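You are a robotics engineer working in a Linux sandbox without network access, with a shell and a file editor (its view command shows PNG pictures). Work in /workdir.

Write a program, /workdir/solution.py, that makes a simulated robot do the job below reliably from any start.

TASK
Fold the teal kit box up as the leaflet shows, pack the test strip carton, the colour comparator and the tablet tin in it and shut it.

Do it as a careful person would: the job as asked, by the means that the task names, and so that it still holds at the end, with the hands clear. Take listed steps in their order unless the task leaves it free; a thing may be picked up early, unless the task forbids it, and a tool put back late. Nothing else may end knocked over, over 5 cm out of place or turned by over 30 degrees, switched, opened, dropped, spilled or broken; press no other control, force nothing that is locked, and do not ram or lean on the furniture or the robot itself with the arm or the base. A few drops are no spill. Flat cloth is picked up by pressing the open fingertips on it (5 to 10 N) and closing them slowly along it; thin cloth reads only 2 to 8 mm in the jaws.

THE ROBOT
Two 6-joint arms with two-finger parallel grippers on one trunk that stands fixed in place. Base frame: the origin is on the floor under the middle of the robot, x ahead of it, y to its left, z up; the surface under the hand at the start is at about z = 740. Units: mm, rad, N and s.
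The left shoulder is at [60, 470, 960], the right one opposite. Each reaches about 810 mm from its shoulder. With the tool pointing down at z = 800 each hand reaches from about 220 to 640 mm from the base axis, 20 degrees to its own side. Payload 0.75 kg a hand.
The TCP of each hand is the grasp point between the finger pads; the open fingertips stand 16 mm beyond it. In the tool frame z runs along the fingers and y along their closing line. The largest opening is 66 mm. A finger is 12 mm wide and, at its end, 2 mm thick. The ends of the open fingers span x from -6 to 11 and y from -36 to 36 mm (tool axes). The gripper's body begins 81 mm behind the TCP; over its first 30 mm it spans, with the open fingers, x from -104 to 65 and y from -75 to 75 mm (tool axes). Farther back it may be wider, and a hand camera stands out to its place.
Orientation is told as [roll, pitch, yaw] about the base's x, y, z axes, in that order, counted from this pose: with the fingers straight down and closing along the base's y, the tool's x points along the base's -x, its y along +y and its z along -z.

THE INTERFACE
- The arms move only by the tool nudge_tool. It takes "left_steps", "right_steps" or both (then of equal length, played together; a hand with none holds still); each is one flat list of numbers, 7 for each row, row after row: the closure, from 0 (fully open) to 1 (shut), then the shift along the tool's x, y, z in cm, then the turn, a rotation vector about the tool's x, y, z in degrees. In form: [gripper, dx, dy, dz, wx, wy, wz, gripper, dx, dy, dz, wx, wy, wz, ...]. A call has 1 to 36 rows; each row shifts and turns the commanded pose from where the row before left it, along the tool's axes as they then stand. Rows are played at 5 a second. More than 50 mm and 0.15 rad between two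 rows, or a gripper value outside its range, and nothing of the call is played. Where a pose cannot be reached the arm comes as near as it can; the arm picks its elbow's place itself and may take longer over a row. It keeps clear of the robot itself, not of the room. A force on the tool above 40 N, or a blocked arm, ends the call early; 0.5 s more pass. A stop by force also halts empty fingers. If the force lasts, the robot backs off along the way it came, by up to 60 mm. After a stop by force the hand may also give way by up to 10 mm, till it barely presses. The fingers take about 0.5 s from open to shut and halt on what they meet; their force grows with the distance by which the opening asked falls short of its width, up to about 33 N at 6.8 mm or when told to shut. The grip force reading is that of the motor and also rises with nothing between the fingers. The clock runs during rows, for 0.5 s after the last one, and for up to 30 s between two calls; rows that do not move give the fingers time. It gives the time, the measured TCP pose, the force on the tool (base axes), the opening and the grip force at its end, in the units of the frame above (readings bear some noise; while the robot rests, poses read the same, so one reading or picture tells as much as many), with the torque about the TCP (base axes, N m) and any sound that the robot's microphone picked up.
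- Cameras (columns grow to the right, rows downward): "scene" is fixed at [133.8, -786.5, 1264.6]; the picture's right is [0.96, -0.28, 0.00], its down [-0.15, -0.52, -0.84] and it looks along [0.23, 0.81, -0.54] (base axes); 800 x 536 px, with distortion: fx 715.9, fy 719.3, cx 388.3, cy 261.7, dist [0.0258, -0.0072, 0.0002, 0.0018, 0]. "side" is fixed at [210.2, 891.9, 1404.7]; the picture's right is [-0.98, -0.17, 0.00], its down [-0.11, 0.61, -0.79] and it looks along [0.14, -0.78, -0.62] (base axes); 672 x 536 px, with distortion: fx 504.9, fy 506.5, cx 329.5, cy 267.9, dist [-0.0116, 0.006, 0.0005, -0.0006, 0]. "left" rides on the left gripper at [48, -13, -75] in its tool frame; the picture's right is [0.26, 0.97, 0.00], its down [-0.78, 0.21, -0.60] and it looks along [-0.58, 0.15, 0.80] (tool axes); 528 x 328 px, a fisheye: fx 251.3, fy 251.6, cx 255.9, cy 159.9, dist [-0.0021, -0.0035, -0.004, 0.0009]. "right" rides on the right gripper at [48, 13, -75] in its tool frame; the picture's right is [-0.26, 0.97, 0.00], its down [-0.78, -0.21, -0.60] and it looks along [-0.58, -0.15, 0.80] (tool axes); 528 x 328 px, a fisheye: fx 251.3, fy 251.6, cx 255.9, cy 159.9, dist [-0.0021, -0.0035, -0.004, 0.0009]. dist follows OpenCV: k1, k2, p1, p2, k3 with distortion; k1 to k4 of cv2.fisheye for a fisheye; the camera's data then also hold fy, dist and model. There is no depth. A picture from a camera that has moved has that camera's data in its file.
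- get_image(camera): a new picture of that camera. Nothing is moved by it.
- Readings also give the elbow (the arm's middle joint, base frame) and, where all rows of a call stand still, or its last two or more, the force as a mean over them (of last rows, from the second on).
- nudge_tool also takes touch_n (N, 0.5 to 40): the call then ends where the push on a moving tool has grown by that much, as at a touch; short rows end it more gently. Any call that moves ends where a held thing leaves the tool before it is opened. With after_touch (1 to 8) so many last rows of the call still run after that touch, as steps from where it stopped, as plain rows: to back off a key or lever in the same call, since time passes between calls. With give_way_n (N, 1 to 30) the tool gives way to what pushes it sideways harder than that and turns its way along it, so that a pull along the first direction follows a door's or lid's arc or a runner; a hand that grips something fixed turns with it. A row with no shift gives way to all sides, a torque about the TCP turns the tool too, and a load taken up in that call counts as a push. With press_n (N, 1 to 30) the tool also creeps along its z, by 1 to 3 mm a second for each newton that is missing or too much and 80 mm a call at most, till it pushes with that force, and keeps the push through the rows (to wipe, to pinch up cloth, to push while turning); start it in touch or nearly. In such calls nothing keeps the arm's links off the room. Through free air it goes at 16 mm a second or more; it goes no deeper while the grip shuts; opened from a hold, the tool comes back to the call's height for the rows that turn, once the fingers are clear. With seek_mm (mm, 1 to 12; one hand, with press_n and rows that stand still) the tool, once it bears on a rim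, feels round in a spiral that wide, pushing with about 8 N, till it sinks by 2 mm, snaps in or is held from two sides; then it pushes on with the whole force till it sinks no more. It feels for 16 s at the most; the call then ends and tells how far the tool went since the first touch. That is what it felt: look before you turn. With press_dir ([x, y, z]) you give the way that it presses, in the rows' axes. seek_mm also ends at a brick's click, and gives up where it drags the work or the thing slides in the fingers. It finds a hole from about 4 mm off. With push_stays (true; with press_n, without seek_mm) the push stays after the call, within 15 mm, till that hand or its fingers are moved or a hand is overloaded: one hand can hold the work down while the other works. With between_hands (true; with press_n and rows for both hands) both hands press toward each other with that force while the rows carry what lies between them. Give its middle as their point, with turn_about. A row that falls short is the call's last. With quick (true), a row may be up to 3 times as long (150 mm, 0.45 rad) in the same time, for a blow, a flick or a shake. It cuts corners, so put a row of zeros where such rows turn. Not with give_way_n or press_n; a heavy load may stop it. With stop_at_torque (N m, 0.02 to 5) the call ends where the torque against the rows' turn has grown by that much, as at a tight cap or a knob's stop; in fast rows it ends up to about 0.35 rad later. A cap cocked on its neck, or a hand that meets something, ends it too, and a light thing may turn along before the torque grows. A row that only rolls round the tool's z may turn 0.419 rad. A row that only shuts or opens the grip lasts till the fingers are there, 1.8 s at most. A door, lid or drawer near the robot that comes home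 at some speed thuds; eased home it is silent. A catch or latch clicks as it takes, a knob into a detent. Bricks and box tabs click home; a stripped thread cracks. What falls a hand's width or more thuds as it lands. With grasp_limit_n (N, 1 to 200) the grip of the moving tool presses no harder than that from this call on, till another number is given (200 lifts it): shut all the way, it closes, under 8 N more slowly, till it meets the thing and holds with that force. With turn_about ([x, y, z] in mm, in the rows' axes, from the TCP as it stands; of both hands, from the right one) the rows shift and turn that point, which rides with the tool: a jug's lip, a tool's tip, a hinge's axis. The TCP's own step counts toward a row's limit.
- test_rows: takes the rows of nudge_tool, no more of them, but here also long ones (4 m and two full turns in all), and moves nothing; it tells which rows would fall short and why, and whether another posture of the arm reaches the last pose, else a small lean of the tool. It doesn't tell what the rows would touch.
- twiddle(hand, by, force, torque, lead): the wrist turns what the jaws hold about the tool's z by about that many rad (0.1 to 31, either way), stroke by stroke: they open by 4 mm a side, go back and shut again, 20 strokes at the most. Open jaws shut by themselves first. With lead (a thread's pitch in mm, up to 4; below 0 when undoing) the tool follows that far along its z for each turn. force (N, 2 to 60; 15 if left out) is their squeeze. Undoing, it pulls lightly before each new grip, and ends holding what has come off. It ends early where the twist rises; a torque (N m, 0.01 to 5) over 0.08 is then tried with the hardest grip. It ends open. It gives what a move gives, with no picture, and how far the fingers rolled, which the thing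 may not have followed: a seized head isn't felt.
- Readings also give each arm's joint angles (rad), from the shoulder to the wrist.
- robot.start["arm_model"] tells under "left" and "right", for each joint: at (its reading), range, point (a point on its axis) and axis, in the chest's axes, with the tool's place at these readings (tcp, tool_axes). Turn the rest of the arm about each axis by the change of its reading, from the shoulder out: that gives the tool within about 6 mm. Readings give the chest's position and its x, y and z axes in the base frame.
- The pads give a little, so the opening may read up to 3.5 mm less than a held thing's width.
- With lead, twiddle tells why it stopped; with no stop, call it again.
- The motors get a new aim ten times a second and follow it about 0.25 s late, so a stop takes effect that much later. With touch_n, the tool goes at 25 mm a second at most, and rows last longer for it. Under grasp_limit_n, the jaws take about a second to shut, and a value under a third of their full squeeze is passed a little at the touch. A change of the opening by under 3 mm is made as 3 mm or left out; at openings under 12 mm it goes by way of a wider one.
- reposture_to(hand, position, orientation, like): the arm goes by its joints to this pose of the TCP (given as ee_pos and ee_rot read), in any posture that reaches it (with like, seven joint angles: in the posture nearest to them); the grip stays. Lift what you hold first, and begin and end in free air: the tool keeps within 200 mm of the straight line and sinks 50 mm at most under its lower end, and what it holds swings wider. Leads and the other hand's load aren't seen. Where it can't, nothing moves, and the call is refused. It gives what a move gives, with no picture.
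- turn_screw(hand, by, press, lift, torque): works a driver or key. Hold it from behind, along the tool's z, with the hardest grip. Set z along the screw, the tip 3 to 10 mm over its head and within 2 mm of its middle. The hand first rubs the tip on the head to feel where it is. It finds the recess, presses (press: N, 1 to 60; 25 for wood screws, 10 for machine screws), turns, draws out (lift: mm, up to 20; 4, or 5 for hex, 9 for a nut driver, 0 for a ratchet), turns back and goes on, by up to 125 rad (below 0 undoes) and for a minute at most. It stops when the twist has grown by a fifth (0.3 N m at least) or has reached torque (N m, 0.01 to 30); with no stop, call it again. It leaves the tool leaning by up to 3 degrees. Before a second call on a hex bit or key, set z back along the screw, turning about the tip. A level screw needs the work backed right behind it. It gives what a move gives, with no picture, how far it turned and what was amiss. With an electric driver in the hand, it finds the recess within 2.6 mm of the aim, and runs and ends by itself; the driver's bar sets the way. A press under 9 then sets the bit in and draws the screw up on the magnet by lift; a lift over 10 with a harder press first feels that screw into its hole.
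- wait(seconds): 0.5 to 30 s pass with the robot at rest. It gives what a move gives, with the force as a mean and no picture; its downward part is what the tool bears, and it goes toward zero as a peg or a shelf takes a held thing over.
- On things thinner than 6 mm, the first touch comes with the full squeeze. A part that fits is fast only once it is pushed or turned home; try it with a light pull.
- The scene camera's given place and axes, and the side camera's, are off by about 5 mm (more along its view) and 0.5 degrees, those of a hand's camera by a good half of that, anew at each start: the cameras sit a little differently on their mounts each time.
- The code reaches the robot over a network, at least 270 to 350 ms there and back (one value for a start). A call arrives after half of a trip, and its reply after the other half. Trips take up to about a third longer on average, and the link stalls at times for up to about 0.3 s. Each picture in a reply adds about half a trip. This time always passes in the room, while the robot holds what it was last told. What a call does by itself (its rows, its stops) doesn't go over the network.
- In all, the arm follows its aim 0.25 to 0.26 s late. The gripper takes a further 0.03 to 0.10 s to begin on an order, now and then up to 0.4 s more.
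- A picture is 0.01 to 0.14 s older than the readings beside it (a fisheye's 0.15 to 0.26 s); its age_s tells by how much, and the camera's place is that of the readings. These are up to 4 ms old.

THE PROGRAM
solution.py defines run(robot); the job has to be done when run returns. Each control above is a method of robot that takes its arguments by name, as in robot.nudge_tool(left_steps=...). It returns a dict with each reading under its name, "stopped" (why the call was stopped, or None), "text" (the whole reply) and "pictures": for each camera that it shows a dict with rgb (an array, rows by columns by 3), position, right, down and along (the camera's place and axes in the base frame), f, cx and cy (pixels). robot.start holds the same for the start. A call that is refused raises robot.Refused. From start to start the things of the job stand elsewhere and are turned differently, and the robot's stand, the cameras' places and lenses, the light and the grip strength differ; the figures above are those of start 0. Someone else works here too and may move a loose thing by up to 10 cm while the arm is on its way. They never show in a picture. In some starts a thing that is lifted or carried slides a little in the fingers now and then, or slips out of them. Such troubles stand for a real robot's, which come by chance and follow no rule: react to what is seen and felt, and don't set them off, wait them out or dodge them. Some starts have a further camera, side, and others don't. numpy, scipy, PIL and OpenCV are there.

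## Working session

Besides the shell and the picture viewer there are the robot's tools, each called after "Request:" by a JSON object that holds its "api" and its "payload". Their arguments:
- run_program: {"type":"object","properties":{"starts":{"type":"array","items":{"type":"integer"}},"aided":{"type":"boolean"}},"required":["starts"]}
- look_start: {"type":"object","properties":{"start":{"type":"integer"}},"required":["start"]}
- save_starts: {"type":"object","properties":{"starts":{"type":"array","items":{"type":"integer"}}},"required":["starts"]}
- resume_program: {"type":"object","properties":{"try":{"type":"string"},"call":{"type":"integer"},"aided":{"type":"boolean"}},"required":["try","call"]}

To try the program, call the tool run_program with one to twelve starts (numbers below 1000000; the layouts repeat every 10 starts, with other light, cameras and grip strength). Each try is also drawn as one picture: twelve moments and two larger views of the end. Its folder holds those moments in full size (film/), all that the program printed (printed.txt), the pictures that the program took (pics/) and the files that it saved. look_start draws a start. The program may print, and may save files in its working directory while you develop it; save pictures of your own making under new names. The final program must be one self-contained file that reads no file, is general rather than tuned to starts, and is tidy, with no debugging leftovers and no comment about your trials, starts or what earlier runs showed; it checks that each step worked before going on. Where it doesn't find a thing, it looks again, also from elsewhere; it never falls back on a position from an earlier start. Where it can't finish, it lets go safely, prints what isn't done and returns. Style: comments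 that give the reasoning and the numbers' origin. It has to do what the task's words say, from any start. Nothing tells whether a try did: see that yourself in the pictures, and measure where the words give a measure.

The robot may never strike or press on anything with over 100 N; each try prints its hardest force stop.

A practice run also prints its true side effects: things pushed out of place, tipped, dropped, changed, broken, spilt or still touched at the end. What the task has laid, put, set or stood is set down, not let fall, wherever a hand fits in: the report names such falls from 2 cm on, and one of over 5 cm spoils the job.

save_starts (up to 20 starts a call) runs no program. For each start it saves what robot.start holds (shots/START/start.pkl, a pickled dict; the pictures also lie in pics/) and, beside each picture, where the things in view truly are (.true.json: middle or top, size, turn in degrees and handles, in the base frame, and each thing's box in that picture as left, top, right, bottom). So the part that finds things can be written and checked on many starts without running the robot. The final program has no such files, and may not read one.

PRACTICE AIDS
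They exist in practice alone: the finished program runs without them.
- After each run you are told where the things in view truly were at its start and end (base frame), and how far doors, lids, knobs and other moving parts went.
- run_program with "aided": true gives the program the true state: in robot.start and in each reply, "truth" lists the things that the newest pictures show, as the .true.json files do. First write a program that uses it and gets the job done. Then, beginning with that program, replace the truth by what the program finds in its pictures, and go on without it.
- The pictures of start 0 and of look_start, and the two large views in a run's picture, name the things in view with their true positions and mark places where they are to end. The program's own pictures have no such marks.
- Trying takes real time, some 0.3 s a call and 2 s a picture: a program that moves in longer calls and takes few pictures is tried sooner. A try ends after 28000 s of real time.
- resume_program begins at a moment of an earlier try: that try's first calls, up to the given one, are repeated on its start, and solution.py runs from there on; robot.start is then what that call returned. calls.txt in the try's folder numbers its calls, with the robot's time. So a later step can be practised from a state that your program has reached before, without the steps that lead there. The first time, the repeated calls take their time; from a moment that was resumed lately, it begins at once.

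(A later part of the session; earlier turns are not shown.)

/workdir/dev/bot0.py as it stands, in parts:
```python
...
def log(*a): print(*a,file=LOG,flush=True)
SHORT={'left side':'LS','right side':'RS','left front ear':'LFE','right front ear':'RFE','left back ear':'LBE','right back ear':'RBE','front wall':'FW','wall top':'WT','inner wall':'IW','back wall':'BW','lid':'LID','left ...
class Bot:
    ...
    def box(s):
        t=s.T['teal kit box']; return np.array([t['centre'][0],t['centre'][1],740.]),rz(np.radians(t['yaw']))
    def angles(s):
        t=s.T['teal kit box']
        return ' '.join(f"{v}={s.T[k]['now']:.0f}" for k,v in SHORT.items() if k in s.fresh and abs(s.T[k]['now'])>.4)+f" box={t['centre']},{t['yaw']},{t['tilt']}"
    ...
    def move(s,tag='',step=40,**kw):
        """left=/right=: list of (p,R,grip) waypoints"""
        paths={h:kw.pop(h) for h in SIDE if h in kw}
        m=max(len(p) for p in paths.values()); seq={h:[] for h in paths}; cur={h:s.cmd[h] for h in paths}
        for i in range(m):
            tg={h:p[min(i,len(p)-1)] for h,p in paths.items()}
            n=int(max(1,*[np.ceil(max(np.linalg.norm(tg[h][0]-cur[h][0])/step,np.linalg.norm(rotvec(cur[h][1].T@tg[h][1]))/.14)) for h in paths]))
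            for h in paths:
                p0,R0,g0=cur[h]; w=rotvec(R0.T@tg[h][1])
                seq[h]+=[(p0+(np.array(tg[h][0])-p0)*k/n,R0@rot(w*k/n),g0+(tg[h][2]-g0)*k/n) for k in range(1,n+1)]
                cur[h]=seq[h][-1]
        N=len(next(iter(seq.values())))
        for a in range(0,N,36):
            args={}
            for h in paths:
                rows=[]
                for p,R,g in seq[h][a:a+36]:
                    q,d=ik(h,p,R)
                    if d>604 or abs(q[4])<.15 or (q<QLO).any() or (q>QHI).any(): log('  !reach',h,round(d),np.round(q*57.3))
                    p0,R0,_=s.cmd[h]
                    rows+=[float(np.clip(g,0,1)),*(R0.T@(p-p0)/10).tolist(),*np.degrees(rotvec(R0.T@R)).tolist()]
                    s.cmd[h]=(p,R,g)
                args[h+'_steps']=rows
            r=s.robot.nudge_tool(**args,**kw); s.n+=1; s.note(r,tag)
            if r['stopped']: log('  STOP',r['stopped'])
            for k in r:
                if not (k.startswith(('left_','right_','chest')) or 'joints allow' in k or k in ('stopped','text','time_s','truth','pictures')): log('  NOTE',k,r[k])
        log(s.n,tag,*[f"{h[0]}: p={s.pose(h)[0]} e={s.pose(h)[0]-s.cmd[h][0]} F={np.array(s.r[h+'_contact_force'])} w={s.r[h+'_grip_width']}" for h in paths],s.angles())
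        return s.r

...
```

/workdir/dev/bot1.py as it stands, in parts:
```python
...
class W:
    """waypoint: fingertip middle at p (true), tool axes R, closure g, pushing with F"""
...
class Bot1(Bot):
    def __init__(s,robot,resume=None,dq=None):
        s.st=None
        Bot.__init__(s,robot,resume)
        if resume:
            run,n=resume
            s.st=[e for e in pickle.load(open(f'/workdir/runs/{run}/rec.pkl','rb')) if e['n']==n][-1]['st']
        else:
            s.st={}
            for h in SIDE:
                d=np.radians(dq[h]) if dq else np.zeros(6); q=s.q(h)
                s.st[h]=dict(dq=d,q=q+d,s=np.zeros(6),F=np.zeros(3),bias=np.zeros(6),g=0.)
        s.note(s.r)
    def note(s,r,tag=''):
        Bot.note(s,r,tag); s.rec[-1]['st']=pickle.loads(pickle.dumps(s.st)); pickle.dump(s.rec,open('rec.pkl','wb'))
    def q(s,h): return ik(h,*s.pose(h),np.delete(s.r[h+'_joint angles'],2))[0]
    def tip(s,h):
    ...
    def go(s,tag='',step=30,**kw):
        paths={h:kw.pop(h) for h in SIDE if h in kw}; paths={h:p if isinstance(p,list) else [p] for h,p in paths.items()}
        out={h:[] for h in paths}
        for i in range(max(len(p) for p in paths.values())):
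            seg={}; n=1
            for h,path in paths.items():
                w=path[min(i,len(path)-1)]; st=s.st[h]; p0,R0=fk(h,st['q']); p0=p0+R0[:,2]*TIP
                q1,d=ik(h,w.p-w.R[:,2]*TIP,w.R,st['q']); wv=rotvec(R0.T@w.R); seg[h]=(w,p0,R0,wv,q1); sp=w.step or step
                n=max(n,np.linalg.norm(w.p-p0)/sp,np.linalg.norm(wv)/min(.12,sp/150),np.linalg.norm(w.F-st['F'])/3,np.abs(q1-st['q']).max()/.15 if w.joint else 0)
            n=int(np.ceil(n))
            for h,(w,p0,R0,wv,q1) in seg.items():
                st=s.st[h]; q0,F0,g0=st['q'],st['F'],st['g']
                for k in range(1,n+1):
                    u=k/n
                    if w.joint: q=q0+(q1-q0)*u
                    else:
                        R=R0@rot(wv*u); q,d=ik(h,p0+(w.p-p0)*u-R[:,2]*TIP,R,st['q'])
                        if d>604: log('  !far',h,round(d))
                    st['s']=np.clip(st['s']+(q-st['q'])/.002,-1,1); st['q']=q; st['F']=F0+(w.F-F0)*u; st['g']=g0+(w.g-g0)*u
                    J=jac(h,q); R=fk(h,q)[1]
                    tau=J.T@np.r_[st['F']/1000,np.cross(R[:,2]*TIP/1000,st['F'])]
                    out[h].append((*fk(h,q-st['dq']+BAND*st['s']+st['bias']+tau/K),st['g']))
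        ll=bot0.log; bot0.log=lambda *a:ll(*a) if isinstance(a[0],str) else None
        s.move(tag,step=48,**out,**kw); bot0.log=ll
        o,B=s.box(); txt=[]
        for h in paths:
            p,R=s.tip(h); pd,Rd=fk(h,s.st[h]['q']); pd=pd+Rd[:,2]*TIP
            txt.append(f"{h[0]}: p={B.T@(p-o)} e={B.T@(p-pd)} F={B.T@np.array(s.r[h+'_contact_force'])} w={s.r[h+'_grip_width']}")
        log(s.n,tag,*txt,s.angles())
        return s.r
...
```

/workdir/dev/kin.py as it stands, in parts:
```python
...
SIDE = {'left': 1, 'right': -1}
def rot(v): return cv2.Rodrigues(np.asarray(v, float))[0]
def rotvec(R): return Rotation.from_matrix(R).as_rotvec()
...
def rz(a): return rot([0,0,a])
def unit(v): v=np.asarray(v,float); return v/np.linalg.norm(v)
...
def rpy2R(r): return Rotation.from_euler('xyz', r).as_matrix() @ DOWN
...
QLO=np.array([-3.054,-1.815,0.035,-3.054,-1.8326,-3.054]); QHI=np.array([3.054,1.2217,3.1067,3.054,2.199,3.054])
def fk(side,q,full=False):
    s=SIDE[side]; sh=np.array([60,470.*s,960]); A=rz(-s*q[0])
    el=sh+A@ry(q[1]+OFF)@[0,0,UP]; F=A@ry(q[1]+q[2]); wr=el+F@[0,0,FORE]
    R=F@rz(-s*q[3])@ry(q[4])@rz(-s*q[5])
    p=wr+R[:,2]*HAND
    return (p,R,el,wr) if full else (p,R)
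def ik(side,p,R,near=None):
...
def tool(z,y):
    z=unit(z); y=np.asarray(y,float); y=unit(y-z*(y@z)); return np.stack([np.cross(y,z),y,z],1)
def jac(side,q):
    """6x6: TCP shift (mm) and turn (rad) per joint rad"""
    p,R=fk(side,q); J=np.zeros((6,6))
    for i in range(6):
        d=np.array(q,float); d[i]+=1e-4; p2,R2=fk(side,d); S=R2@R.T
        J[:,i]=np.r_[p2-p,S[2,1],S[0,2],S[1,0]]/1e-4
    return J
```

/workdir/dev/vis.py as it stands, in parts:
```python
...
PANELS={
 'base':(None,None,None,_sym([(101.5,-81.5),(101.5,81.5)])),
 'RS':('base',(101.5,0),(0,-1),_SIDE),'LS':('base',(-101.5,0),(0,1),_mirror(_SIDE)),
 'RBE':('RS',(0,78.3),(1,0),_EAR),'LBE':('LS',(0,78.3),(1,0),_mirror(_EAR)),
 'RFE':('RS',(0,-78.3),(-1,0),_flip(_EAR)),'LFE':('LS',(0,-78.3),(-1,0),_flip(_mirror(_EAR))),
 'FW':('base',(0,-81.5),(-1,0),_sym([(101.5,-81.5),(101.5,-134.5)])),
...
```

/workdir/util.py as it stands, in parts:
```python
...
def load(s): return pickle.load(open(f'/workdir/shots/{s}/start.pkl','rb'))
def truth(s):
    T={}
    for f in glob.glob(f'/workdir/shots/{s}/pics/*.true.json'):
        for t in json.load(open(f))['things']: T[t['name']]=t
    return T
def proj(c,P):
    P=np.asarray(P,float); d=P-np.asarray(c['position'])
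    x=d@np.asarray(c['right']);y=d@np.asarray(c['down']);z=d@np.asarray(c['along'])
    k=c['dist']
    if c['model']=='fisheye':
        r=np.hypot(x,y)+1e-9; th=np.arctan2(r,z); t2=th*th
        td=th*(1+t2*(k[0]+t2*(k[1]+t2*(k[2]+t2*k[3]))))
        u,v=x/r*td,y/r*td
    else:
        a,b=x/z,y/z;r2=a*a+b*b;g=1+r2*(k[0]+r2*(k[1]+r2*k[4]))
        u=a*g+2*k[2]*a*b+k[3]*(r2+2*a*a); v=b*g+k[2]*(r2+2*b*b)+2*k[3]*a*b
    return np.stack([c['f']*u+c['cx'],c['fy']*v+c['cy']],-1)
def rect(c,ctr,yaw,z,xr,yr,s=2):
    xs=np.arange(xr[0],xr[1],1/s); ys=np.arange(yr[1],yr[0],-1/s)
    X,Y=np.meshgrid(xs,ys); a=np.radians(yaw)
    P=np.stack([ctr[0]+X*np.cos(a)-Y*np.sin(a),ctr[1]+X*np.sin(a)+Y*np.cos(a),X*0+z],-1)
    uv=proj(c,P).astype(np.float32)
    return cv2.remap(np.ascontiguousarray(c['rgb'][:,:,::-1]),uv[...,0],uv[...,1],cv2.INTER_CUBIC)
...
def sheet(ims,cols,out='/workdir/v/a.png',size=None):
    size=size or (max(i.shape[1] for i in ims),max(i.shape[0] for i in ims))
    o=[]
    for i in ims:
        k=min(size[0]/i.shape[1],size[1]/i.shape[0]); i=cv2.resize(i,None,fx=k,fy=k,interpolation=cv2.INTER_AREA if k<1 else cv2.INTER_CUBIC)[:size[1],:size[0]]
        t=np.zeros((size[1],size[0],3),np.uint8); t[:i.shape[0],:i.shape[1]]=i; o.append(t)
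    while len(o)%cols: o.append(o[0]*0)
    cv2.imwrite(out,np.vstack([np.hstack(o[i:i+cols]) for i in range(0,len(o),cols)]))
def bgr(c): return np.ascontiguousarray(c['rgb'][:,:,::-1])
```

```bash
cd /workdir; cat runs/$(ls runs|tail -1)/log.txt | cut -c1-200 | uniq
```

```text
  !far right 606
  !reach right 605 [ 37.  73.  17.  16.  89. -56.]
  NOTE right hand out of reach, approached as far as the arm can row 10 (row 10: joint 2 at its end (1 is at the shoulder); short by 3.0 mm and 0.0 rad)
20  r: p=[160.  -56.9  75.4] e=[ 4.   3.1 25.1] F=[-29.2 -18.2   8.4] w=0.0 RS=38 box=[344.0, -9.0, 741.0],4.0,0
  !far right 605
  !far right 604
  !reach right 604 [ 37.  72.  20.  16.  87. -57.]
  !reach right 604 [ 37.  73.  21.  16.  86. -57.]
  !reach right 603 [ 37.  73.  22.  16.  84. -57.]
  !reach right 603 [ 37.  74.  22.  16.  84. -58.]
  NOTE right hand out of reach, approached as far as the arm can row 4 (row 4: joint 2 at its end (1 is at the shoulder); short by 10.0 mm and 0.0 rad)
21  r: p=[156.7 -60.6  28.4] e=[ 0.6 -0.6 16.1] F=[-3.7 -1.5  4. ] w=0.0 RS=38 box=[344.0, -9.0, 741.0],4.0,0
  !reach right 600 [ 37.  70.  27.  16.  81. -58.]
22  r: p=[110.7 -69.   46.7] e=[ 2.2 -9.   5.8] F=[15.5  9.  -4.7] w=0.0 RS=83 box=[344.0, -9.0, 741.0],4.0,0
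24 push90 r: p=[103.4 -69.1  47.6] e=[ 1.9 -9.1  5.7] F=[16.1  9.  -5.1] w=0.0 RS=91 box=[344.0, -9.0, 741.0],4.0,0
25 rel r: p=[140.5 -61.8  37. ] e=[-2.5 -1.8 11.6] F=[-13.9 -10.2   2.2] w=0.0 RS=47 box=[344.0, -9.0, 741.0],4.0,0
26 push90 r: p=[100.3 -64.8  51.5] e=[-0.2 -4.9  9.7] F=[14.5  9.4 -3.1] w=0.0 RS=92 box=[345.0, -9.0, 741.0],4.0,0
28 rel r: p=[138.8 -60.8  37.9] e=[-3.2 -0.8 12.6] F=[-13.3  -9.1   1.6] w=0.0 RS=53 box=[345.0, -9.0, 741.0],4.0,0
29 push110 r: p=[ 91.  -69.7  50.9] e=[ 4.3 -9.8 10.8] F=[13.6  8.  -0.2] w=0.0 RS=103 box=[345.0, -9.0, 741.0],4.0,0
30 rel r: p=[138.9 -61.   37.3] e=[-3.2 -1.  12. ] F=[-14.3  -8.5   1.6] w=0.0 RS=57 box=[345.0, -9.0, 741.0],4.0,0
31 push130 r: p=[ 79.5 -69.5  45.6] e=[ 5.2 -9.6 11.9] F=[11.4  7.2 -0.9] w=0.0 RS=119 RFE=1 box=[345.0, -9.0, 741.0],4.0,0
32 rel r: p=[139.2 -62.2  37.6] e=[-2.8 -2.3 12.2] F=[-14.7  -9.2   1.1] w=0.0 RS=62 RFE=1 box=[345.0, -9.0, 741.0],4.0,0
33 push130 r: p=[ 79.1 -69.2  45.7] e=[ 4.7 -9.3 11.9] F=[12.7  6.9  0.4] w=0.0 RS=119 RFE=1 box=[345.0, -9.0, 741.0],4.0,0
35 rel r: p=[140.2 -62.4  38.2] e=[-1.8 -2.4 12.8] F=[-14.1  -9.8   2. ] w=0.0 RS=71 RFE=1 box=[345.0, -9.0, 741.0],4.0,0
36 push150 r: p=[ 69.4 -69.   38.3] e=[ 4.5 -9.  14.8] F=[11.7  6.4 -1.3] w=0.0 RS=134 box=[345.0, -9.0, 741.0],4.0,0
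37 rel r: p=[139.8 -61.3  39.1] e=[-2.2 -1.4 13.7] F=[-15.1  -9.9   0.4] w=0.0 RS=75 box=[345.0, -9.0, 741.0],4.0,0
38 push170 r: p=[ 71.4 -68.6  32.1] e=[11.9 -8.6 21.3] F=[ 5.6 -0.8  7.7] w=0.0 RS=138 RFE=-7 RBE=-7 box=[345.0, -9.0, 741.0],4.0,0
39 rel r: p=[140.1 -61.4  38.1] e=[-1.9 -1.5 12.8] F=[-15.2  -9.1   2.5] w=0.0 RS=78 RFE=-1 RBE=-1 box=[345.0, -9.0, 741.0],4.0,0
RS=78 RFE=-1 RBE=-1 box=[346.0, -8.0, 741.0],4.0,0
```

```bash
cd /workdir; cat > solution.py <<'E'
import sys; sys.path.insert(0,'/workdir/dev')
from bot1 import *
def run(robot):
    b=Bot1(robot,resume=('014_start2',33))
    o,B=b.box(); P=lambda x,y,z: o+B@[x,y,z]
    Y=-60
    RR=B@ry(np.radians(10))@tool([0,.25,-1],[-1,0,0])
    def at(a,r=40):
        a=np.radians(a); return P(101.5+r*np.cos(a)+2*np.sin(a),Y,1.5+r*np.sin(a)-2*np.cos(a))
    a=130
    for hold in (2,2,4,8,15,30,60):
        b.go(right=[W(at(x),RR,1,y=-2) for x in (100,130)],step=20,tag='push%d'%a)
        while hold>0: b.robot.wait(seconds=min(hold,30)); b.n+=1; hold-=30
        b.go(right=[W(at(100),RR,1,y=-2),W(P(140,Y,25),RR,1,y=-2)],step=20,tag='rel %.1f'%b.r['time_s'])
    for k in range(3):
        r=b.robot.wait(seconds=20); b.n+=1; b.note(r); log(b.angles())
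E
```

```text
(no output)
```

Request:
{"api": "resume_program", "payload": {"try": "014_start2", "call": 33, "aided": true}}

```text
start 2: the program ran to its end; ended at 286 s after 25 calls; force stops 0; side effects: kit box is still touched; kit box right side is still touched; picture: runs/015_start2/film.png
truly, at the start (base frame, mm): teal kit box middle [346.0, -6.0, 741.0], turned 5.0 degrees; test strip carton middle [358.0, -247.0, 750.0], turned -178.0 degrees; teal kit box inside top [346.0, -4.0, 743.0], turned 5.0 degrees; colour comparator middle [433.0, 404.0, 751.0], turned 116.0 degrees; tablet tin middle [469.0, -274.0, 750.0], turned 74.0 degrees; teal kit box inner wall middle [360.0, -173.0, 741.0], turned to -0.0 degrees (shut 90.0, open 0.0); teal kit box wall top middle [358.0, -144.0, 741.0], turned to -0.0 degrees (shut 90.0, open 0.0); teal kit box front wall middle [355.0, -114.0, 741.0], turned to -0.0 degrees (shut 90.0, open 0.0); teal kit box back wall middle [337.0, 102.0, 741.0], turned to -0.0 degrees (shut 90.0, open 0.0); teal kit box lid middle [328.0, 204.0, 741.0], turned to 0.0 degrees (shut 90.0, open 0.0); teal kit box left front ear middle [227.0, -124.0, 741.0], turned to -0.0 degrees (shut 90.0, open 0.0); teal kit box right front ear middle [483.0, -103.0, 741.0], turned to -0.0 degrees (shut 90.0, open 0.0); teal kit box left back ear middle [209.0, 90.0, 741.0], turned to 0.0 degrees (shut 90.0, open 0.0); teal kit box right back ear middle [465.0, 112.0, 741.0], turned to 0.0 degrees (shut 90.0, open 0.0); teal kit box left lid wing middle [211.0, 198.0, 741.0], turned to 0.0 degrees (shut 90.0, open 0.0); teal kit box right lid wing middle [445.0, 218.0, 741.0], turned to 0.0 degrees (shut 90.0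, open 0.0)
truly, at the end (base frame, mm): teal kit box middle [348.0, -7.0, 741.0], turned 4.0 degrees; test strip carton middle [358.0, -247.0, 750.0], turned -178.0 degrees; teal kit box inside top [348.0, -6.0, 743.0], turned 4.0 degrees; colour comparator middle [433.0, 404.0, 751.0], turned 116.0 degrees; tablet tin middle [469.0, -274.0, 750.0], turned 74.0 degrees; teal kit box right front ear middle [475.0, -107.0, 760.0], turned to 1.2 degrees (shut 90.0, open 0.0); teal kit box front wall middle [355.0, -116.0, 742.0], turned to 0.0 degrees (shut 90.0, open 0.0); teal kit box right side middle [468.0, 0.0, 760.0], turned to 43.4 degrees (shut 90.0, open 0.0); teal kit box wall top middle [357.0, -145.0, 742.0], turned to -0.0 degrees (shut 90.0, open 0.0); teal kit box left side middle [220.0, -16.0, 742.0], turned to 0.1 degrees (shut 90.0, open 0.0); teal kit box left front ear middle [227.0, -123.0, 742.0], turned to 0.0 degrees (shut 90.0, open 0.0); teal kit box inner wall middle [358.0, -175.0, 742.0], turned to 0.0 degrees (shut 90.0, open 0.0); teal kit box back wall middle [341.0, 101.0, 741.0], turned to 0.0 degrees (shut 90.0, open 0.0); teal kit box right back ear middle [461.0, 108.0, 760.0], turned to 0.0 degrees (shut 90.0, open 0.0); teal kit box left back ear middle [213.0, 92.0, 742.0], turned to 0.0 degrees (shut 90.0, open 0.0); leaflet middle [723.0, -26.0, 873.0], turned -101.0 degrees
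truly, parts that move: teal kit box inner wall turns from 90 (shut) to 0 (open) degrees: -0 at the start, -0 to -0 on the way, 0 at the end; teal kit box wall top turns from 90 (shut) to 0 (open) degrees: -0 at the start, -0 to -0 on the way, -0 at the end; teal kit box front wall turns from 90 (shut) to 0 (open) degrees: -0 at the start, -0 to -0 on the way, 0 at the end; teal kit box back wall turns from 90 (shut) to 0 (open) degrees: -0 at the start, -0 to -0 on the way, 0 at the end; teal kit box lid turns from 90 (shut) to 0 (open) degrees: 0 at the start, 0 to 0 on the way, -0 at the end; teal kit box left front ear turns from 90 (shut) to 0 (open) degrees: -0 at the start, -0 to -0 on the way, 0 at the end; teal kit box right front ear turns from 90 (shut) to 0 (open) degrees: -0 at the start, -0 to 1.6 on the way, 1.2 at the end; teal kit box left back ear turns from 90 (shut) to 0 (open) degrees: 0 at the start, 0 to 0 on the way, 0 at the end
```

```bash
cd /workdir; cat runs/$(ls runs|tail -1)/log.txt | cut -c1-200 | uniq;  cat runs/$(ls runs|tail -1)/calls.txt | tr '\n' ';' | cut -c1-2000
```

```text
34 push130 r: p=[ 79.6 -69.2  45.9] e=[ 4.2 -9.2 12.1] F=[11.1  6.9 -0.2] w=0.0 RS=119 RFE=1 box=[345.0, -9.0, 741.0],4.0,0
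36 rel 71.4 r: p=[136.  -62.1  37.9] e=[-2.  -2.1 12.6] F=[-13.7  -9.3   2. ] w=0.0 RS=68 RFE=1 box=[345.0, -9.0, 741.0],4.0,0
37 push130 r: p=[ 79.5 -69.1  45.6] e=[ 4.1 -9.1 11.9] F=[11.5  7.3  0.3] w=0.0 RS=119 RFE=1 box=[345.0, -9.0, 741.0],4.0,0
39 rel 77.9 r: p=[136.  -63.   37.5] e=[-2.1 -3.  12.2] F=[-13.3  -9.6   2.2] w=0.0 RS=70 RFE=1 box=[345.0, -9.0, 741.0],4.0,0
40 push130 r: p=[ 79.1 -69.2  45. ] e=[ 3.8 -9.2 11.2] F=[11.5  7.6 -0.7] w=0.0 RS=120 RFE=1 box=[345.0, -9.0, 741.0],4.0,0
42 rel 84.4 r: p=[135.  -62.8  36.9] e=[-3.  -2.8 11.6] F=[-13.1  -9.8   2.3] w=0.0 RS=71 RFE=1 box=[345.0, -9.0, 741.0],4.0,0
43 push130 r: p=[ 79.5 -69.4  44.5] e=[ 4.1 -9.4 10.7] F=[12.7  8.1 -3.2] w=0.0 RS=120 RFE=2 box=[345.0, -9.0, 741.0],4.0,0
45 rel 92.9 r: p=[135.5 -62.5  37.1] e=[-2.6 -2.5 11.8] F=[-12.9  -9.1   1.8] w=0.0 RS=71 RFE=1 box=[345.0, -9.0, 741.0],4.0,0
46 push130 r: p=[ 79.6 -70.1  44.7] e=[ 4.3 -9.1 10.9] F=[12.3  7.  -0.4] w=0.0 RS=120 RFE=2 box=[345.0, -8.0, 741.0],4.0,0
48 rel 105.4 r: p=[135.6 -63.6  36.7] e=[-1.4 -2.6 11.4] F=[-13.   -8.7   1.9] w=0.0 RS=71 RFE=1 box=[346.0, -8.0, 741.0],4.0,0
49 push130 r: p=[ 79.2 -69.9  45.1] e=[ 4.9 -9.  11.3] F=[11.6  7.9  0.4] w=0.0 RS=119 RFE=2 box=[346.0, -8.0, 741.0],4.0,0
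51 rel 125.0 r: p=[135.3 -62.9  36.2] e=[-1.6 -2.  10.9] F=[-13.   -8.9   2. ] w=0.0 RS=71 RFE=1 box=[346.0, -8.0, 741.0],4.0,0
52 push130 r: p=[ 78.9 -69.8  44.2] e=[ 4.6 -8.8 10.4] F=[12.9  8.4  0.4] w=0.0 RS=121 RFE=1 box=[346.0, -8.0, 741.0],4.0,0
55 rel 159.5 r: p=[138.4 -65.7  41.6] e=[ 2.4 -4.8 16.3] F=[-11.5  -8.3   4.6] w=0.0 RS=45 RFE=1 box=[347.0, -8.0, 741.0],4.0,0
RS=44 RFE=1 box=[347.0, -8.0, 741.0],4.0,0
RS=43 RFE=1 box=[348.0, -7.0, 741.0],4.0,0
1 3.5 s nudge_tool;2 5.4 s nudge_tool;3 8.6 s nudge_tool;4 9.0 s get_image;5 11.0 s nudge_tool;6 12.3 s nudge_tool;7 13.6 s nudge_tool;8 14.8 s nudge_tool;9 16.1 s nudge_tool;10 17.3 s nudge_tool;11 18.5 s nudge_tool;12 19.8 s nudge_tool;13 21.0 s nudge_tool;14 22.3 s nudge_tool;15 23.5 s nudge_tool;16 24.8 s nudge_tool;17 26.0 s nudge_tool;18 27.2 s nudge_tool;19 28.5 s nudge_tool;20 31.4 s nudge_tool;21 33.1 s nudge_tool;22 36.7 s nudge_tool;23 37.1 s get_image;24 38.5 s nudge_tool;25 40.7 s nudge_tool;26 42.8 s nudge_tool;27 53.6 s wait;28 55.9 s nudge_tool;29 58.3 s nudge_tool;30 61.0 s nudge_tool;31 63.8 s nudge_tool;32 66.9 s nudge_tool;33 69.7 s nudge_tool;34 71.4 s nudge_tool;35 74.2 s wait;36 76.0 s nudge_tool;37 77.9 s nudge_tool;38 80.7 s wait;39 82.6 s nudge_tool;40 84.4 s nudge_tool;41 89.2 s wait;42 91.1 s nudge_tool;43 92.9 s nudge_tool;44 101.8 s wait;45 103.6 s nudge_tool;46 105.4 s nudge_tool;47 121.3 s wait;48 123.1 s nudge_tool;49 125.0 s nudge_tool;50 155.8 s wait;51 157.6 s nudge_tool;52 159.5 s nudge_tool;53 190.3 s wait;54 221.2 s wait;55 223.0 s nudge_tool;56 243.8 s wait;57 264.7 s wait;58 285.5 s wait;
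```

```bash
cd /workdir; python -c "
from util import *
for s in range(10):
    T=truth(s); T2=truth(s+10); T={**T2,**T}
    f=lambda n: (tuple(int(v) for v in T[n]['centre'][:2]),int(T[n]['yaw'])) if n in T else None
    print(s,f('teal kit box'),f('test strip carton'),f('tablet tin'),f('colour comparator'),f('leaflet'),[k for k in T if 'kit box' not in k and k not in ('test strip carton','tablet tin','colour comparator','leaflet')])
ims=[]
for s in range(10):
    S=load(s); c=S['pictures']['side']; c={k:(np.array(v) if isinstance(v,list) else v) for k,v in c.items()}
    i=rect(c,(480,0),-90,740,(-620,620),(-350,350),s=.4)
    for x in (200,300,400,500,600,700): cv2.line(i,(0,int((830-x)*.4)),(10,int((830-x)*.4)),(0,0,255),1)
    cv2.putText(i,str(s),(15,20),0,.7,(0,0,255),2); ims.append(i)
sheet(ims,3)
"
```

```text
0 ((334, 2), -17) ((312, -346), 74) ((423, -353), -89) ((425, 517), 155) None []
1 ((410, -64), 30) ((358, -438), 83) ((485, -324), 111) ((447, 292), -91) None []
2 ((346, -6), 5) ((358, -247), -178) ((469, -274), 74) ((433, 404), 116) None []
3 ((451, 79), 11) ((594, -320), -121) ((535, -223), -105) ((417, 489), -21) None []
4 ((376, -28), -6) ((318, -272), -11) ((527, -296), 23) ((326, 389), 124) None []
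5 ((428, 2), 22) ((418, -370), 155) ((570, -250), 2) ((411, 429), 11) None []
6 ((410, 38), 9) ((412, -226), -16) ((292, -171), -179) ((421, 496), -142) None []
7 ((390, -102), -8) ((604, -270), 143) ((379, -441), -24) ((507, 349), -95) None []
8 ((429, -91), -1) ((409, -470), -64) ((365, -339), 180) ((606, 281), 107) None []
9 ((438, -37), -7) ((481, -373), 58) ((360, -394), -110) ((329, 403), -85) None []
```

View /workdir/v/a.png

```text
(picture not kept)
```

```bash
cd /workdir; python - <<'E'
from util import *
from kin import *
# zoomed views of the grippers with tool-frame grid, for the finger hull
ims=[]
for s,cam,h in ((2,'scene','left'),(0,'side','right'),(8,'side','left'),(9,'side','left'),(4,'scene','right'),(5,'side','right')):
    S=load(s); c=S['pictures'][cam]; c={k:(np.array(v) if isinstance(v,list) else v) for k,v in c.items()}
    p=np.array(S[h+'_ee_pos']);R=rpy2R(S[h+'_ee_rot'])
    uv=proj(c,p+R@[0,0,-70]); d=np.linalg.norm(p-c['position']); r=int(150*c['f']/d)
    M=np.array([[240/r,0,240-uv[0]*240/r],[0,240/r,240-uv[1]*240/r]])
    i=cv2.warpAffine(bgr(c),M,(480,480),flags=cv2.INTER_CUBIC); i=(255*(i/255.)**.55).astype(np.uint8)
    for P in ([0,33,16],[0,-33,16],[0,0,0],[-104,75,-81],[-104,-75,-81],[65,75,-81],[65,-75,-81],[0,0,-200]):
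        u=M@np.r_[proj(c,p+R@P),1]; cv2.circle(i,tuple(u.astype(int)),3,(0,0,255),-1)
    v=R.T@unit(p-c['position']); cv2.putText(i,str(np.round(v,2)),(5,20),0,.6,(255,0,0),2); ims.append(i)
sheet(ims,3)
E
```

```text
(no output)
```

View /workdir/v/a.png

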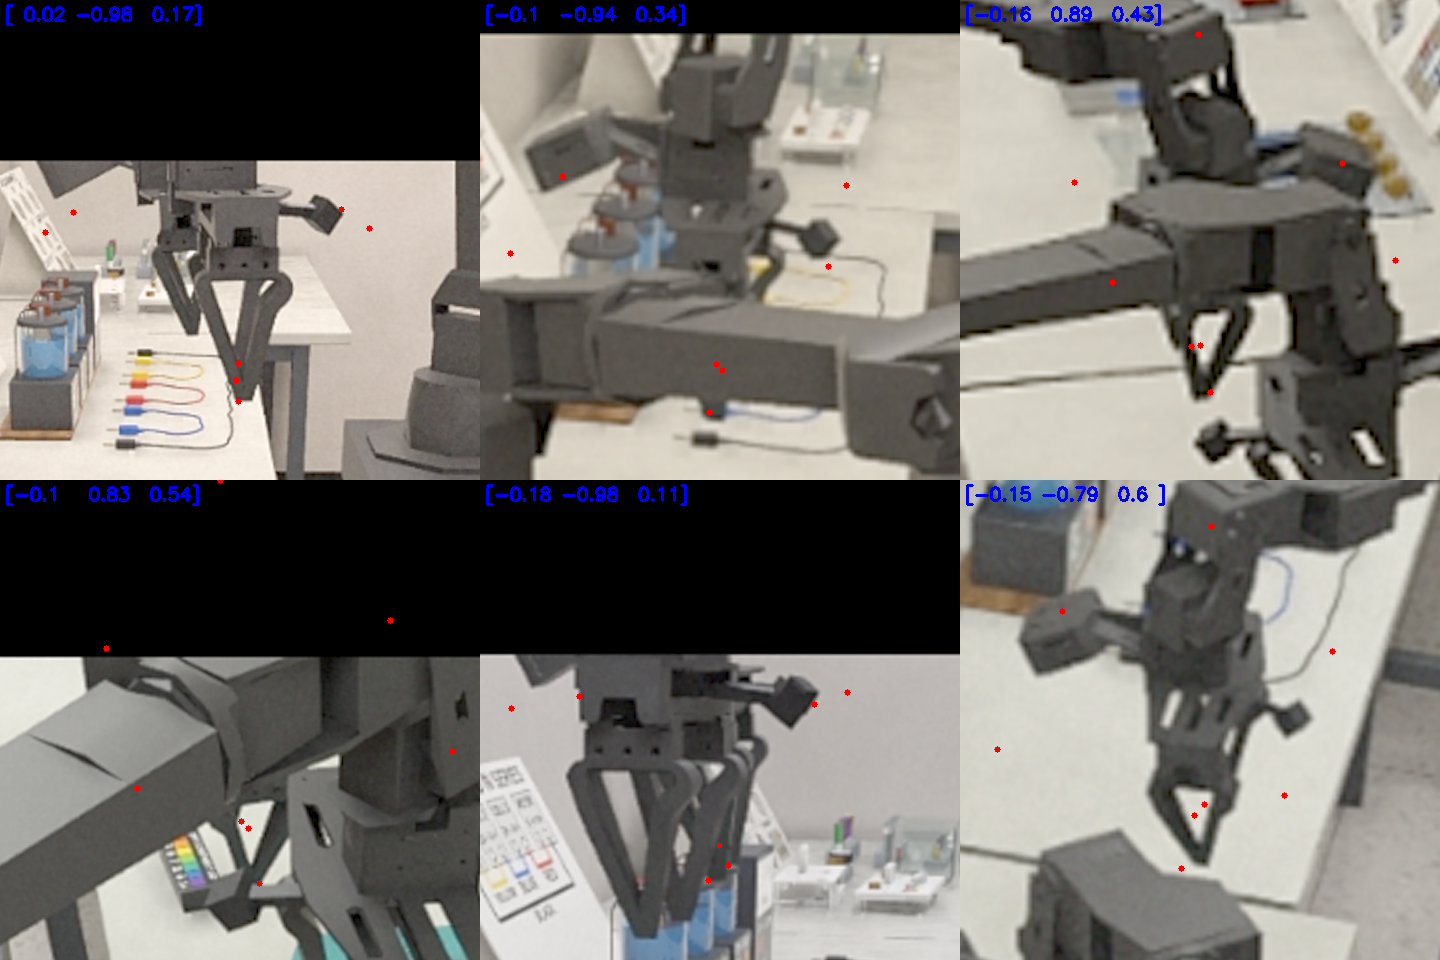

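```bash
cd /workdir; cat > dev/mot.py <<'E'
import pickle, sys, os
sys.path.insert(0,'/workdir/dev'); sys.path.insert(0,'/workdir')
from kin import *
from vis import PANELS, frames, inside
from scipy.spatial import cKDTree
np.set_printoptions(precision=1,suppress=True,linewidth=200)
LOG=open('log.txt','w')
def log(*a): print(*a,file=LOG,flush=True)
SHORT={'left side':'LS','right side':'RS','left front ear':'LFE','right front ear':'RFE','left back ear':'LBE','right back ear':'RBE','front wall':'FW','wall top':'WT','inner wall':'IW','back wall':'BW','lid':'LID','left lid wing':'LW','right lid wing':'RW','lid flap':'FL'}
K=np.array([85.,260,225,36,56,20]); BAND=np.array([3,11,10,4,3,4])*1e-3
TIP=16.; OPEN=66.; Z=np.array([0,0,1.]); rad=np.radians
DQ={2:{'left':[-0.17,-0.07,0.04,-0.07,0.17,3.33],'right':[-0.44,0.1,-0.67,1.18,1.98,0.21]}}
class Aim:
    def __init__(s,p,R,w,F=(0,0,0),finger=0,joint=False,step=None):
        s.p=np.asarray(p,float)-R[:,1]*finger*max(w,0)/2; s.R=R; s.w=w; s.F=np.asarray(F,float); s.joint=joint; s.step=step
def _box(x,y,z,n=4): return np.array([[a,b,c] for a in np.linspace(*x,n) for b in np.linspace(*y,n) for c in np.linspace(*z,n)])
def cloud(h,q,w):
    p,R,el,wr=fk(h,q,True); P=[]
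    for sg in (-1,1):
        for z in np.linspace(16,-45,9):
            u=(16-z)/61; P+=[[x,sg*(w/2+y),z] for x in (-6-18*u,0,6+22*u) for y in (0,2+20*u)]
        P+=list(_box((-20,20),(sg*w/2,sg*(w/2+40)),(-60,-81),3))
    P=np.r_[P,_box((-22,30),(-62,62),(-81,-111),6),_box((-25,30),(-30,30),(-111,-200),5),_box((-106,-55),(-22,22),(-100,-140)),_box((40,64),(-13*SIDE[h]-11,-13*SIDE[h]+11),(-68,-92),3)]
    P=P@R.T+p; d=unit(el-wr); a=unit(np.cross(d,Z)); b=np.cross(d,a)
    return np.r_[P,[wr+d*t+28*(a*np.cos(f)+b*np.sin(f)) for t in np.arange(-20,300,20) for f in np.arange(8)*np.pi/4]]
class Bot:
    def __init__(s,robot,resume=None,dq=None):
        s.robot=robot; s.r=robot.start; s.n=0; s.rec=[]; s.T={}; s.A={}; s.mem={}
        if resume:
            run,n=resume
            e=[e for e in pickle.load(open(f'/workdir/runs/{run}/rec.pkl','rb')) if e['n']==n][-1]
            s.st=e['st']; s.n=n; s.T=e['T']; s.A=e['A']; s.mem=e['mem']
        else:
            s.st={}
            for h in SIDE:
                d=rad(dq[h]) if dq else np.zeros(6); q=s.q(h)
                s.st[h]=dict(dq=d,q=q+d,s=np.zeros(6),F=np.zeros(3),bias=np.zeros(6),w=OPEN,g=OPEN,cmd=s.pose(h))
        s.note(s.r)
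    def note(s,r,tag=''):
        if 'time_s' in r: s.r=r
        s.fresh=[]
        for t in r.get('truth',[]):
            k=t['name'].replace('teal kit box ',''); s.T[k]=t
            if k in SHORT: s.A[SHORT[k]]=t['now']; s.fresh.append(SHORT[k])
        s.rec.append(pickle.loads(pickle.dumps(dict(n=s.n,tag=tag,st=s.st,T=s.T,A=s.A,mem=s.mem,r={k:v for k,v in s.r.items() if k not in('pictures','text','truth')},pics=r.get('pictures')))))
    def save(s): pickle.dump(s.rec,open('rec.pkl','wb'))
    def box(s):
        t=s.T['teal kit box']; yaw=rad(t['yaw'])
        ax=[v['axis'] for k,v in s.T.items() if k in('front wall','back wall') and SHORT[k] in s.fresh]
        return np.array([t['centre'][0],t['centre'][1],740.]),rz(yaw)
    def frame(s): s.o,s.B=s.box()
    def P(s,*p): return s.o+s.B@np.array(p,float).ravel()
    def R(s,z,y): return s.B@tool(z,y)
    def angles(s):
        t=s.T['teal kit box']
        return ' '.join(f"{k}={s.A[k]:.0f}" for k in SHORT.values() if k in s.fresh and abs(s.A[k])>.5)+f" box={[int(v) for v in t['centre']]},{t['yaw']:.0f},{t['tilt']}"
    def pose(s,h): return np.array(s.r[h+'_ee_pos']),rpy2R(s.r[h+'_ee_rot'])
    def q(s,h): return ik(h,*s.pose(h),np.delete(s.r[h+'_joint angles'],2))[0]
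    def tip(s,h,finger=0):
        p,R=fk(h,s.q(h)+s.st[h]['dq']); return p+R[:,2]*TIP+R[:,1]*finger*s.r[h+'_grip_width']/2,R
    def aimed(s,h):
        p,R=fk(h,s.st[h]['q']); return p+R[:,2]*TIP,R
    def look(s,*cams,tag=''):
        out={}
        for c in cams:
            r=s.robot.get_image(camera=c); s.n+=1; s.note(r,tag); out.update(r['pictures'])
        log(s.n,'look',cams,tag,s.angles())
        return out
    def wait(s,t,tag=''):
        r=s.robot.wait(seconds=t); s.n+=1; s.note(r,tag); log(s.n,'wait',t,tag,s.angles())
    def go(s,tag='',step=30,**kw):
        paths={h:kw.pop(h) for h in SIDE if h in kw}; paths={h:p if isinstance(p,list) else [p] for h,p in paths.items()}
        rows={h:[] for h in paths}; worst=dict(reach=0,gap=999,j5=9,lim=9)
        for i in range(max(len(p) for p in paths.values())):
            seg={}; n=1
            for h,path in paths.items():
                a=path[min(i,len(path)-1)]; st=s.st[h]; p0,R0=s.aimed(h)
                q1,d=ik(h,a.p-a.R[:,2]*TIP,a.R,st['q']); wv=rotvec(R0.T@a.R); seg[h]=(a,p0,R0,wv,q1); sp=a.step or step
                n=max(n,np.linalg.norm(a.p-p0)/sp,np.linalg.norm(wv)/min(.12,sp/120),np.linalg.norm(a.F-st['F'])/3,np.abs(q1-st['q']).max()/.07 if a.joint else 0)
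            n=int(np.ceil(n-1e-6)); st0={h:dict(s.st[h]) for h in paths}
            for k in range(1,n+1):
                u=k/n
                for h,(a,p0,R0,wv,q1) in seg.items():
                    st=s.st[h]; s0=st0[h]
                    if a.joint: q=s0['q']+(q1-s0['q'])*u
                    else:
                        R=R0@rot(wv*u); q,d=ik(h,p0+(a.p-p0)*u-R[:,2]*TIP,R,st['q'])
                    st['s']=np.clip(st['s']+(q-st['q'])/.002,-1,1); st['q']=q; st['F']=s0['F']+(a.F-s0['F'])*u; st['w']=s0['w']+(a.w-s0['w'])*u
                    if k==n or (abs(st['w']-st['g'])>=4 and abs(a.w-st['w'])>=4): st['g']=st['w']
                    R=fk(h,q)[1]; tau=jac(h,q).T@np.r_[st['F']/1000,np.cross(R[:,2]*TIP/1000,st['F'])]
                    qc=q-st['dq']+BAND*st['s']+st['bias']+tau/K; p,R,el,wr=fk(h,qc,True); pc,Rc=st['cmd']; st['cmd']=(p,R)
                    rows[h].append([float(np.clip(1-st['g']/OPEN,0,1)),*(Rc.T@(p-pc)/10).tolist(),*np.degrees(rotvec(Rc.T@R)).tolist()])
                    worst['reach']=max(worst['reach'],np.linalg.norm(wr-[60,470*SIDE[h],960])); worst['j5']=min(worst['j5'],abs(qc[4])); worst['lim']=min(worst['lim'],(qc-QLO).min(),(QHI-qc).min())
                C=[cloud(h,s.st[h]['q'],max(s.st[h]['w'],0)) for h in SIDE]; worst['gap']=min(worst['gap'],cKDTree(C[0]).query(C[1])[0].min())
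        for a in range(0,len(next(iter(rows.values()))),36):
            r=s.robot.nudge_tool(**{h+'_steps':sum(v[a:a+36],[]) for h,v in rows.items()},**kw); s.n+=1; s.note(r,tag)
            if r['stopped']: log('  STOP',r['stopped'])
            for k in r:
                if not (k.startswith(('left_','right_','chest')) or 'joints allow' in k or k in ('stopped','text','time_s','truth','pictures')): log('  NOTE',k,r[k])
        o,B=s.box(); txt=[]
        for h in paths:
            p,R=s.tip(h); txt.append(f"{h[0]}: p={B.T@(p-o)} e={B.T@(p-s.aimed(h)[0])} F={np.round(B.T@np.array(s.r[h+'_contact_force'])).astype(int)} w={s.r[h+'_grip_width']}")
        warn=' '.join(f'!{k}={worst[k]:.2f}' for k,bad in (('reach',worst['reach']>596),('gap',worst['gap']<20),('j5',worst['j5']<.2),('lim',worst['lim']<.03)) if bad)
        log(s.n,tag,*txt,s.angles(),warn)
        return s.r
    def trim(s,*hs):
        for h in hs:
            st=s.st[h]; st['bias']=st['bias']+np.clip(st['q']-st['dq']-s.q(h),-.02,.02)
        s.rec[-1]['st']=pickle.loads(pickle.dumps(s.st))
E
cat > dev/act.py <<'E'
from mot import *
def lean(h,p,most=575.):
    """tool axes pointing down, leaning toward the shoulder as far as the reach asks"""
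    sh=np.array([60,470.*SIDE[h],960]); out=unit((p-sh)*[1,1,0])
    for a in np.arange(8,50,1.):
        z=out*np.sin(rad(a))-Z*np.cos(rad(a))
        if np.linalg.norm(p-z*216-sh)<most: break
    return tool(z,[0,1,0])
class Act(Bot):
    def away(s,h,dz=90,w=None):
        p,R=s.aimed(h); w=s.st[h]['w'] if w is None else w
        return Aim(np.r_[p[:2],740+dz],R,w)
    def home(s,h):
        return Aim([300,250*SIDE[h],900],tool([0,0,-1],[0,1,0]),s.st[h]['w'],joint=True)
    def drag(s,x,y,yaw):
        s.frame(); o0,a0=s.o,np.arctan2(s.B[1,0],s.B[0,0]); pts={'left':np.array([0,200,3.]),'right':np.array([0,-50,3.])}
        R={h:lean(h,s.P(pts[h])) for h in SIDE}
        s.go('over',**{h:Aim(s.P(pts[h])+Z*60,R[h],0,joint=True) for h in SIDE})
        s.go('near',step=15,**{h:Aim(s.P(pts[h])+Z*14,R[h],0) for h in SIDE}); s.trim(*SIDE)
        s.go('press',step=5,**{h:[Aim(s.P(pts[h]),R[h],0),Aim(s.P(pts[h]),R[h],0,-6*Z)] for h in SIDE})
        at=lambda h,u: o0+(np.array([x,y,740])-o0)*u+rz(a0+(rad(yaw)-a0)*u)@pts[h]
        s.go('drag',step=8,**{h:[Aim(at(h,u),R[h],0,-6*Z) for u in np.linspace(0,1,5)[1:]] for h in SIDE})
        s.go('up',step=6,**{h:[Aim(at(h,1),R[h],0),Aim(at(h,1)+Z*15,R[h],0),Aim(at(h,1)+Z*80,R[h],0,step=30)] for h in SIDE})
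    def hold(s,h,x,y,R,F=20):
        s.frame(); p=s.P(x,y,3)
        s.go('over',**{h:Aim(p+Z*90,R,0,joint=True)})
        s.go('near',step=20,**{h:Aim(p+Z*14,R,0)}); s.trim(h)
        s.go('hold',step=5,**{h:[Aim(p,R,0),Aim(p,R,0,-F*Z)]}); s.mem['hold']=(h,p,R,F)
    def holding(s,extra=0*Z):
        h,p,R,F=s.mem['hold']; return {h:Aim(p,R,0,extra-F*Z)}
    def unhold(s):
        h,p,R,F=s.mem.pop('hold')
        s.go('unhold',step=6,**{h:[Aim(p,R,0),Aim(p+Z*15,R,0),Aim(p+Z*100,R,0,step=30)]})
E
cat > solution.py <<'E'
import sys; sys.path.insert(0,'/workdir/dev')
from act import *
def run(robot):
    b=Act(robot,dq=DQ[2])
    try:
        b.drag(395,0,-8)
        b.go(left=b.home('left'),right=b.home('right'))
        b.look('scene','side')
        b.frame()
        b.hold('right',10,20,b.R([.25,.55,-1],[0,1,0]))
        b.look('side')
    finally: b.save()
E
```

```text
(no output)
```

Request:
{"api": "run_program", "payload": {"starts": [2], "aided": true}}

```text
start 2: the program ran to its end; ended at 26 s after 12 calls; force stops 0; side effects: kit box is still touched; picture: runs/016_start2/film.png
truly, at the start (base frame, mm): teal kit box middle [346.0, -6.0, 741.0], turned 5.0 degrees; test strip carton middle [358.0, -247.0, 750.0], turned -178.0 degrees; teal kit box inside top [346.0, -4.0, 743.0], turned 5.0 degrees; colour comparator middle [433.0, 404.0, 751.0], turned 116.0 degrees; tablet tin middle [469.0, -274.0, 750.0], turned 74.0 degrees; teal kit box inner wall middle [360.0, -173.0, 741.0], turned to -0.0 degrees (shut 90.0, open 0.0); teal kit box wall top middle [358.0, -144.0, 741.0], turned to -0.0 degrees (shut 90.0, open 0.0); teal kit box front wall middle [355.0, -114.0, 741.0], turned to -0.0 degrees (shut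 90.0, open 0.0); teal kit box back wall middle [337.0, 102.0, 741.0], turned to -0.0 degrees (shut 90.0, open 0.0); teal kit box lid middle [328.0, 204.0, 741.0], turned to 0.0 degrees (shut 90.0, open 0.0); teal kit box left front ear middle [227.0, -124.0, 741.0], turned to -0.0 degrees (shut 90.0, open 0.0); teal kit box right front ear middle [483.0, -103.0, 741.0], turned to -0.0 degrees (shut 90.0, open 0.0); teal kit box left back ear middle [209.0, 90.0, 741.0], turned to 0.0 degrees (shut 90.0, open 0.0); teal kit box right back ear middle [465.0, 112.0, 741.0], turned to 0.0 degrees (shut 90.0, open 0.0); teal kit box left lid wing middle [211.0, 198.0, 741.0], turned to 0.0 degrees (shut 90.0, open 0.0); teal kit box right lid wing middle [445.0, 218.0, 741.0], turned to 0.0 degrees (shut 90.0, open 0.0)
truly, at the end (base frame, mm): teal kit box middle [393.0, -4.0, 741.0], turned -5.0 degrees; test strip carton middle [358.0, -247.0, 750.0], turned -178.0 degrees; teal kit box inside top [393.0, -2.0, 743.0], turned -5.0 degrees; colour comparator middle [433.0, 404.0, 751.0], turned 116.0 degrees; tablet tin middle [469.0, -274.0, 750.0], turned 74.0 degrees; teal kit box back wall middle [403.0, 104.0, 741.0], turned to 0.0 degrees (shut 90.0, open 0.0); teal kit box right side middle [520.0, -16.0, 742.0], turned to 0.1 degrees (shut 90.0, open 0.0); teal kit box front wall middle [382.0, -112.0, 742.0], turned to 0.0 degrees (shut 90.0, open 0.0); teal kit box left side middle [265.0, 8.0, 742.0], turned to 0.1 degrees (shut 90.0, open 0.0); teal kit box right back ear middle [530.0, 91.0, 742.0], turned to 0.2 degrees (shut 90.0, open 0.0); teal kit box wall top middle [380.0, -141.0, 742.0], turned to 0.0 degrees (shut 90.0, open 0.0); teal kit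 box left back ear middle [275.0, 115.0, 742.0], turned to 0.0 degrees (shut 90.0, open 0.0); teal kit box right front ear middle [510.0, -123.0, 742.0], turned to 0.0 degrees (shut 90.0, open 0.0); teal kit box left lid wing middle [296.0, 221.0, 742.0], turned to 0.3 degrees (shut 90.0, open 0.0); teal kit box inner wall middle [377.0, -171.0, 742.0], turned to 0.0 degrees (shut 90.0, open 0.0); teal kit box left front ear middle [255.0, -99.0, 742.0], turned to 0.0 degrees (shut 90.0, open 0.0)
truly, parts that move: teal kit box inner wall turns from 90 (shut) to 0 (open) degrees: -0 at the start, -0 to -0 on the way, 0 at the end; teal kit box wall top turns from 90 (shut) to 0 (open) degrees: -0 at the start, -0 to -0 on the way, 0 at the end; teal kit box front wall turns from 90 (shut) to 0 (open) degrees: -0 at the start, -0 to -0 on the way, 0 at the end; teal kit box back wall turns from 90 (shut) to 0 (open) degrees: -0 at the start, -0 to -0 on the way, 0 at the end; teal kit box lid turns from 90 (shut) to 0 (open) degrees: 0 at the start, 0 to 0 on the way, 0 at the end; teal kit box left front ear turns from 90 (shut) to 0 (open) degrees: -0 at the start, -0 to -0 on the way, 0 at the end; teal kit box right front ear turns from 90 (shut) to 0 (open) degrees: -0 at the start, -0 to -0 on the way, 0 at the end; teal kit box left back ear turns from 90 (shut) to 0 (open) degrees: 0 at the start, 0 to 0 on the way, 0 at the end
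```

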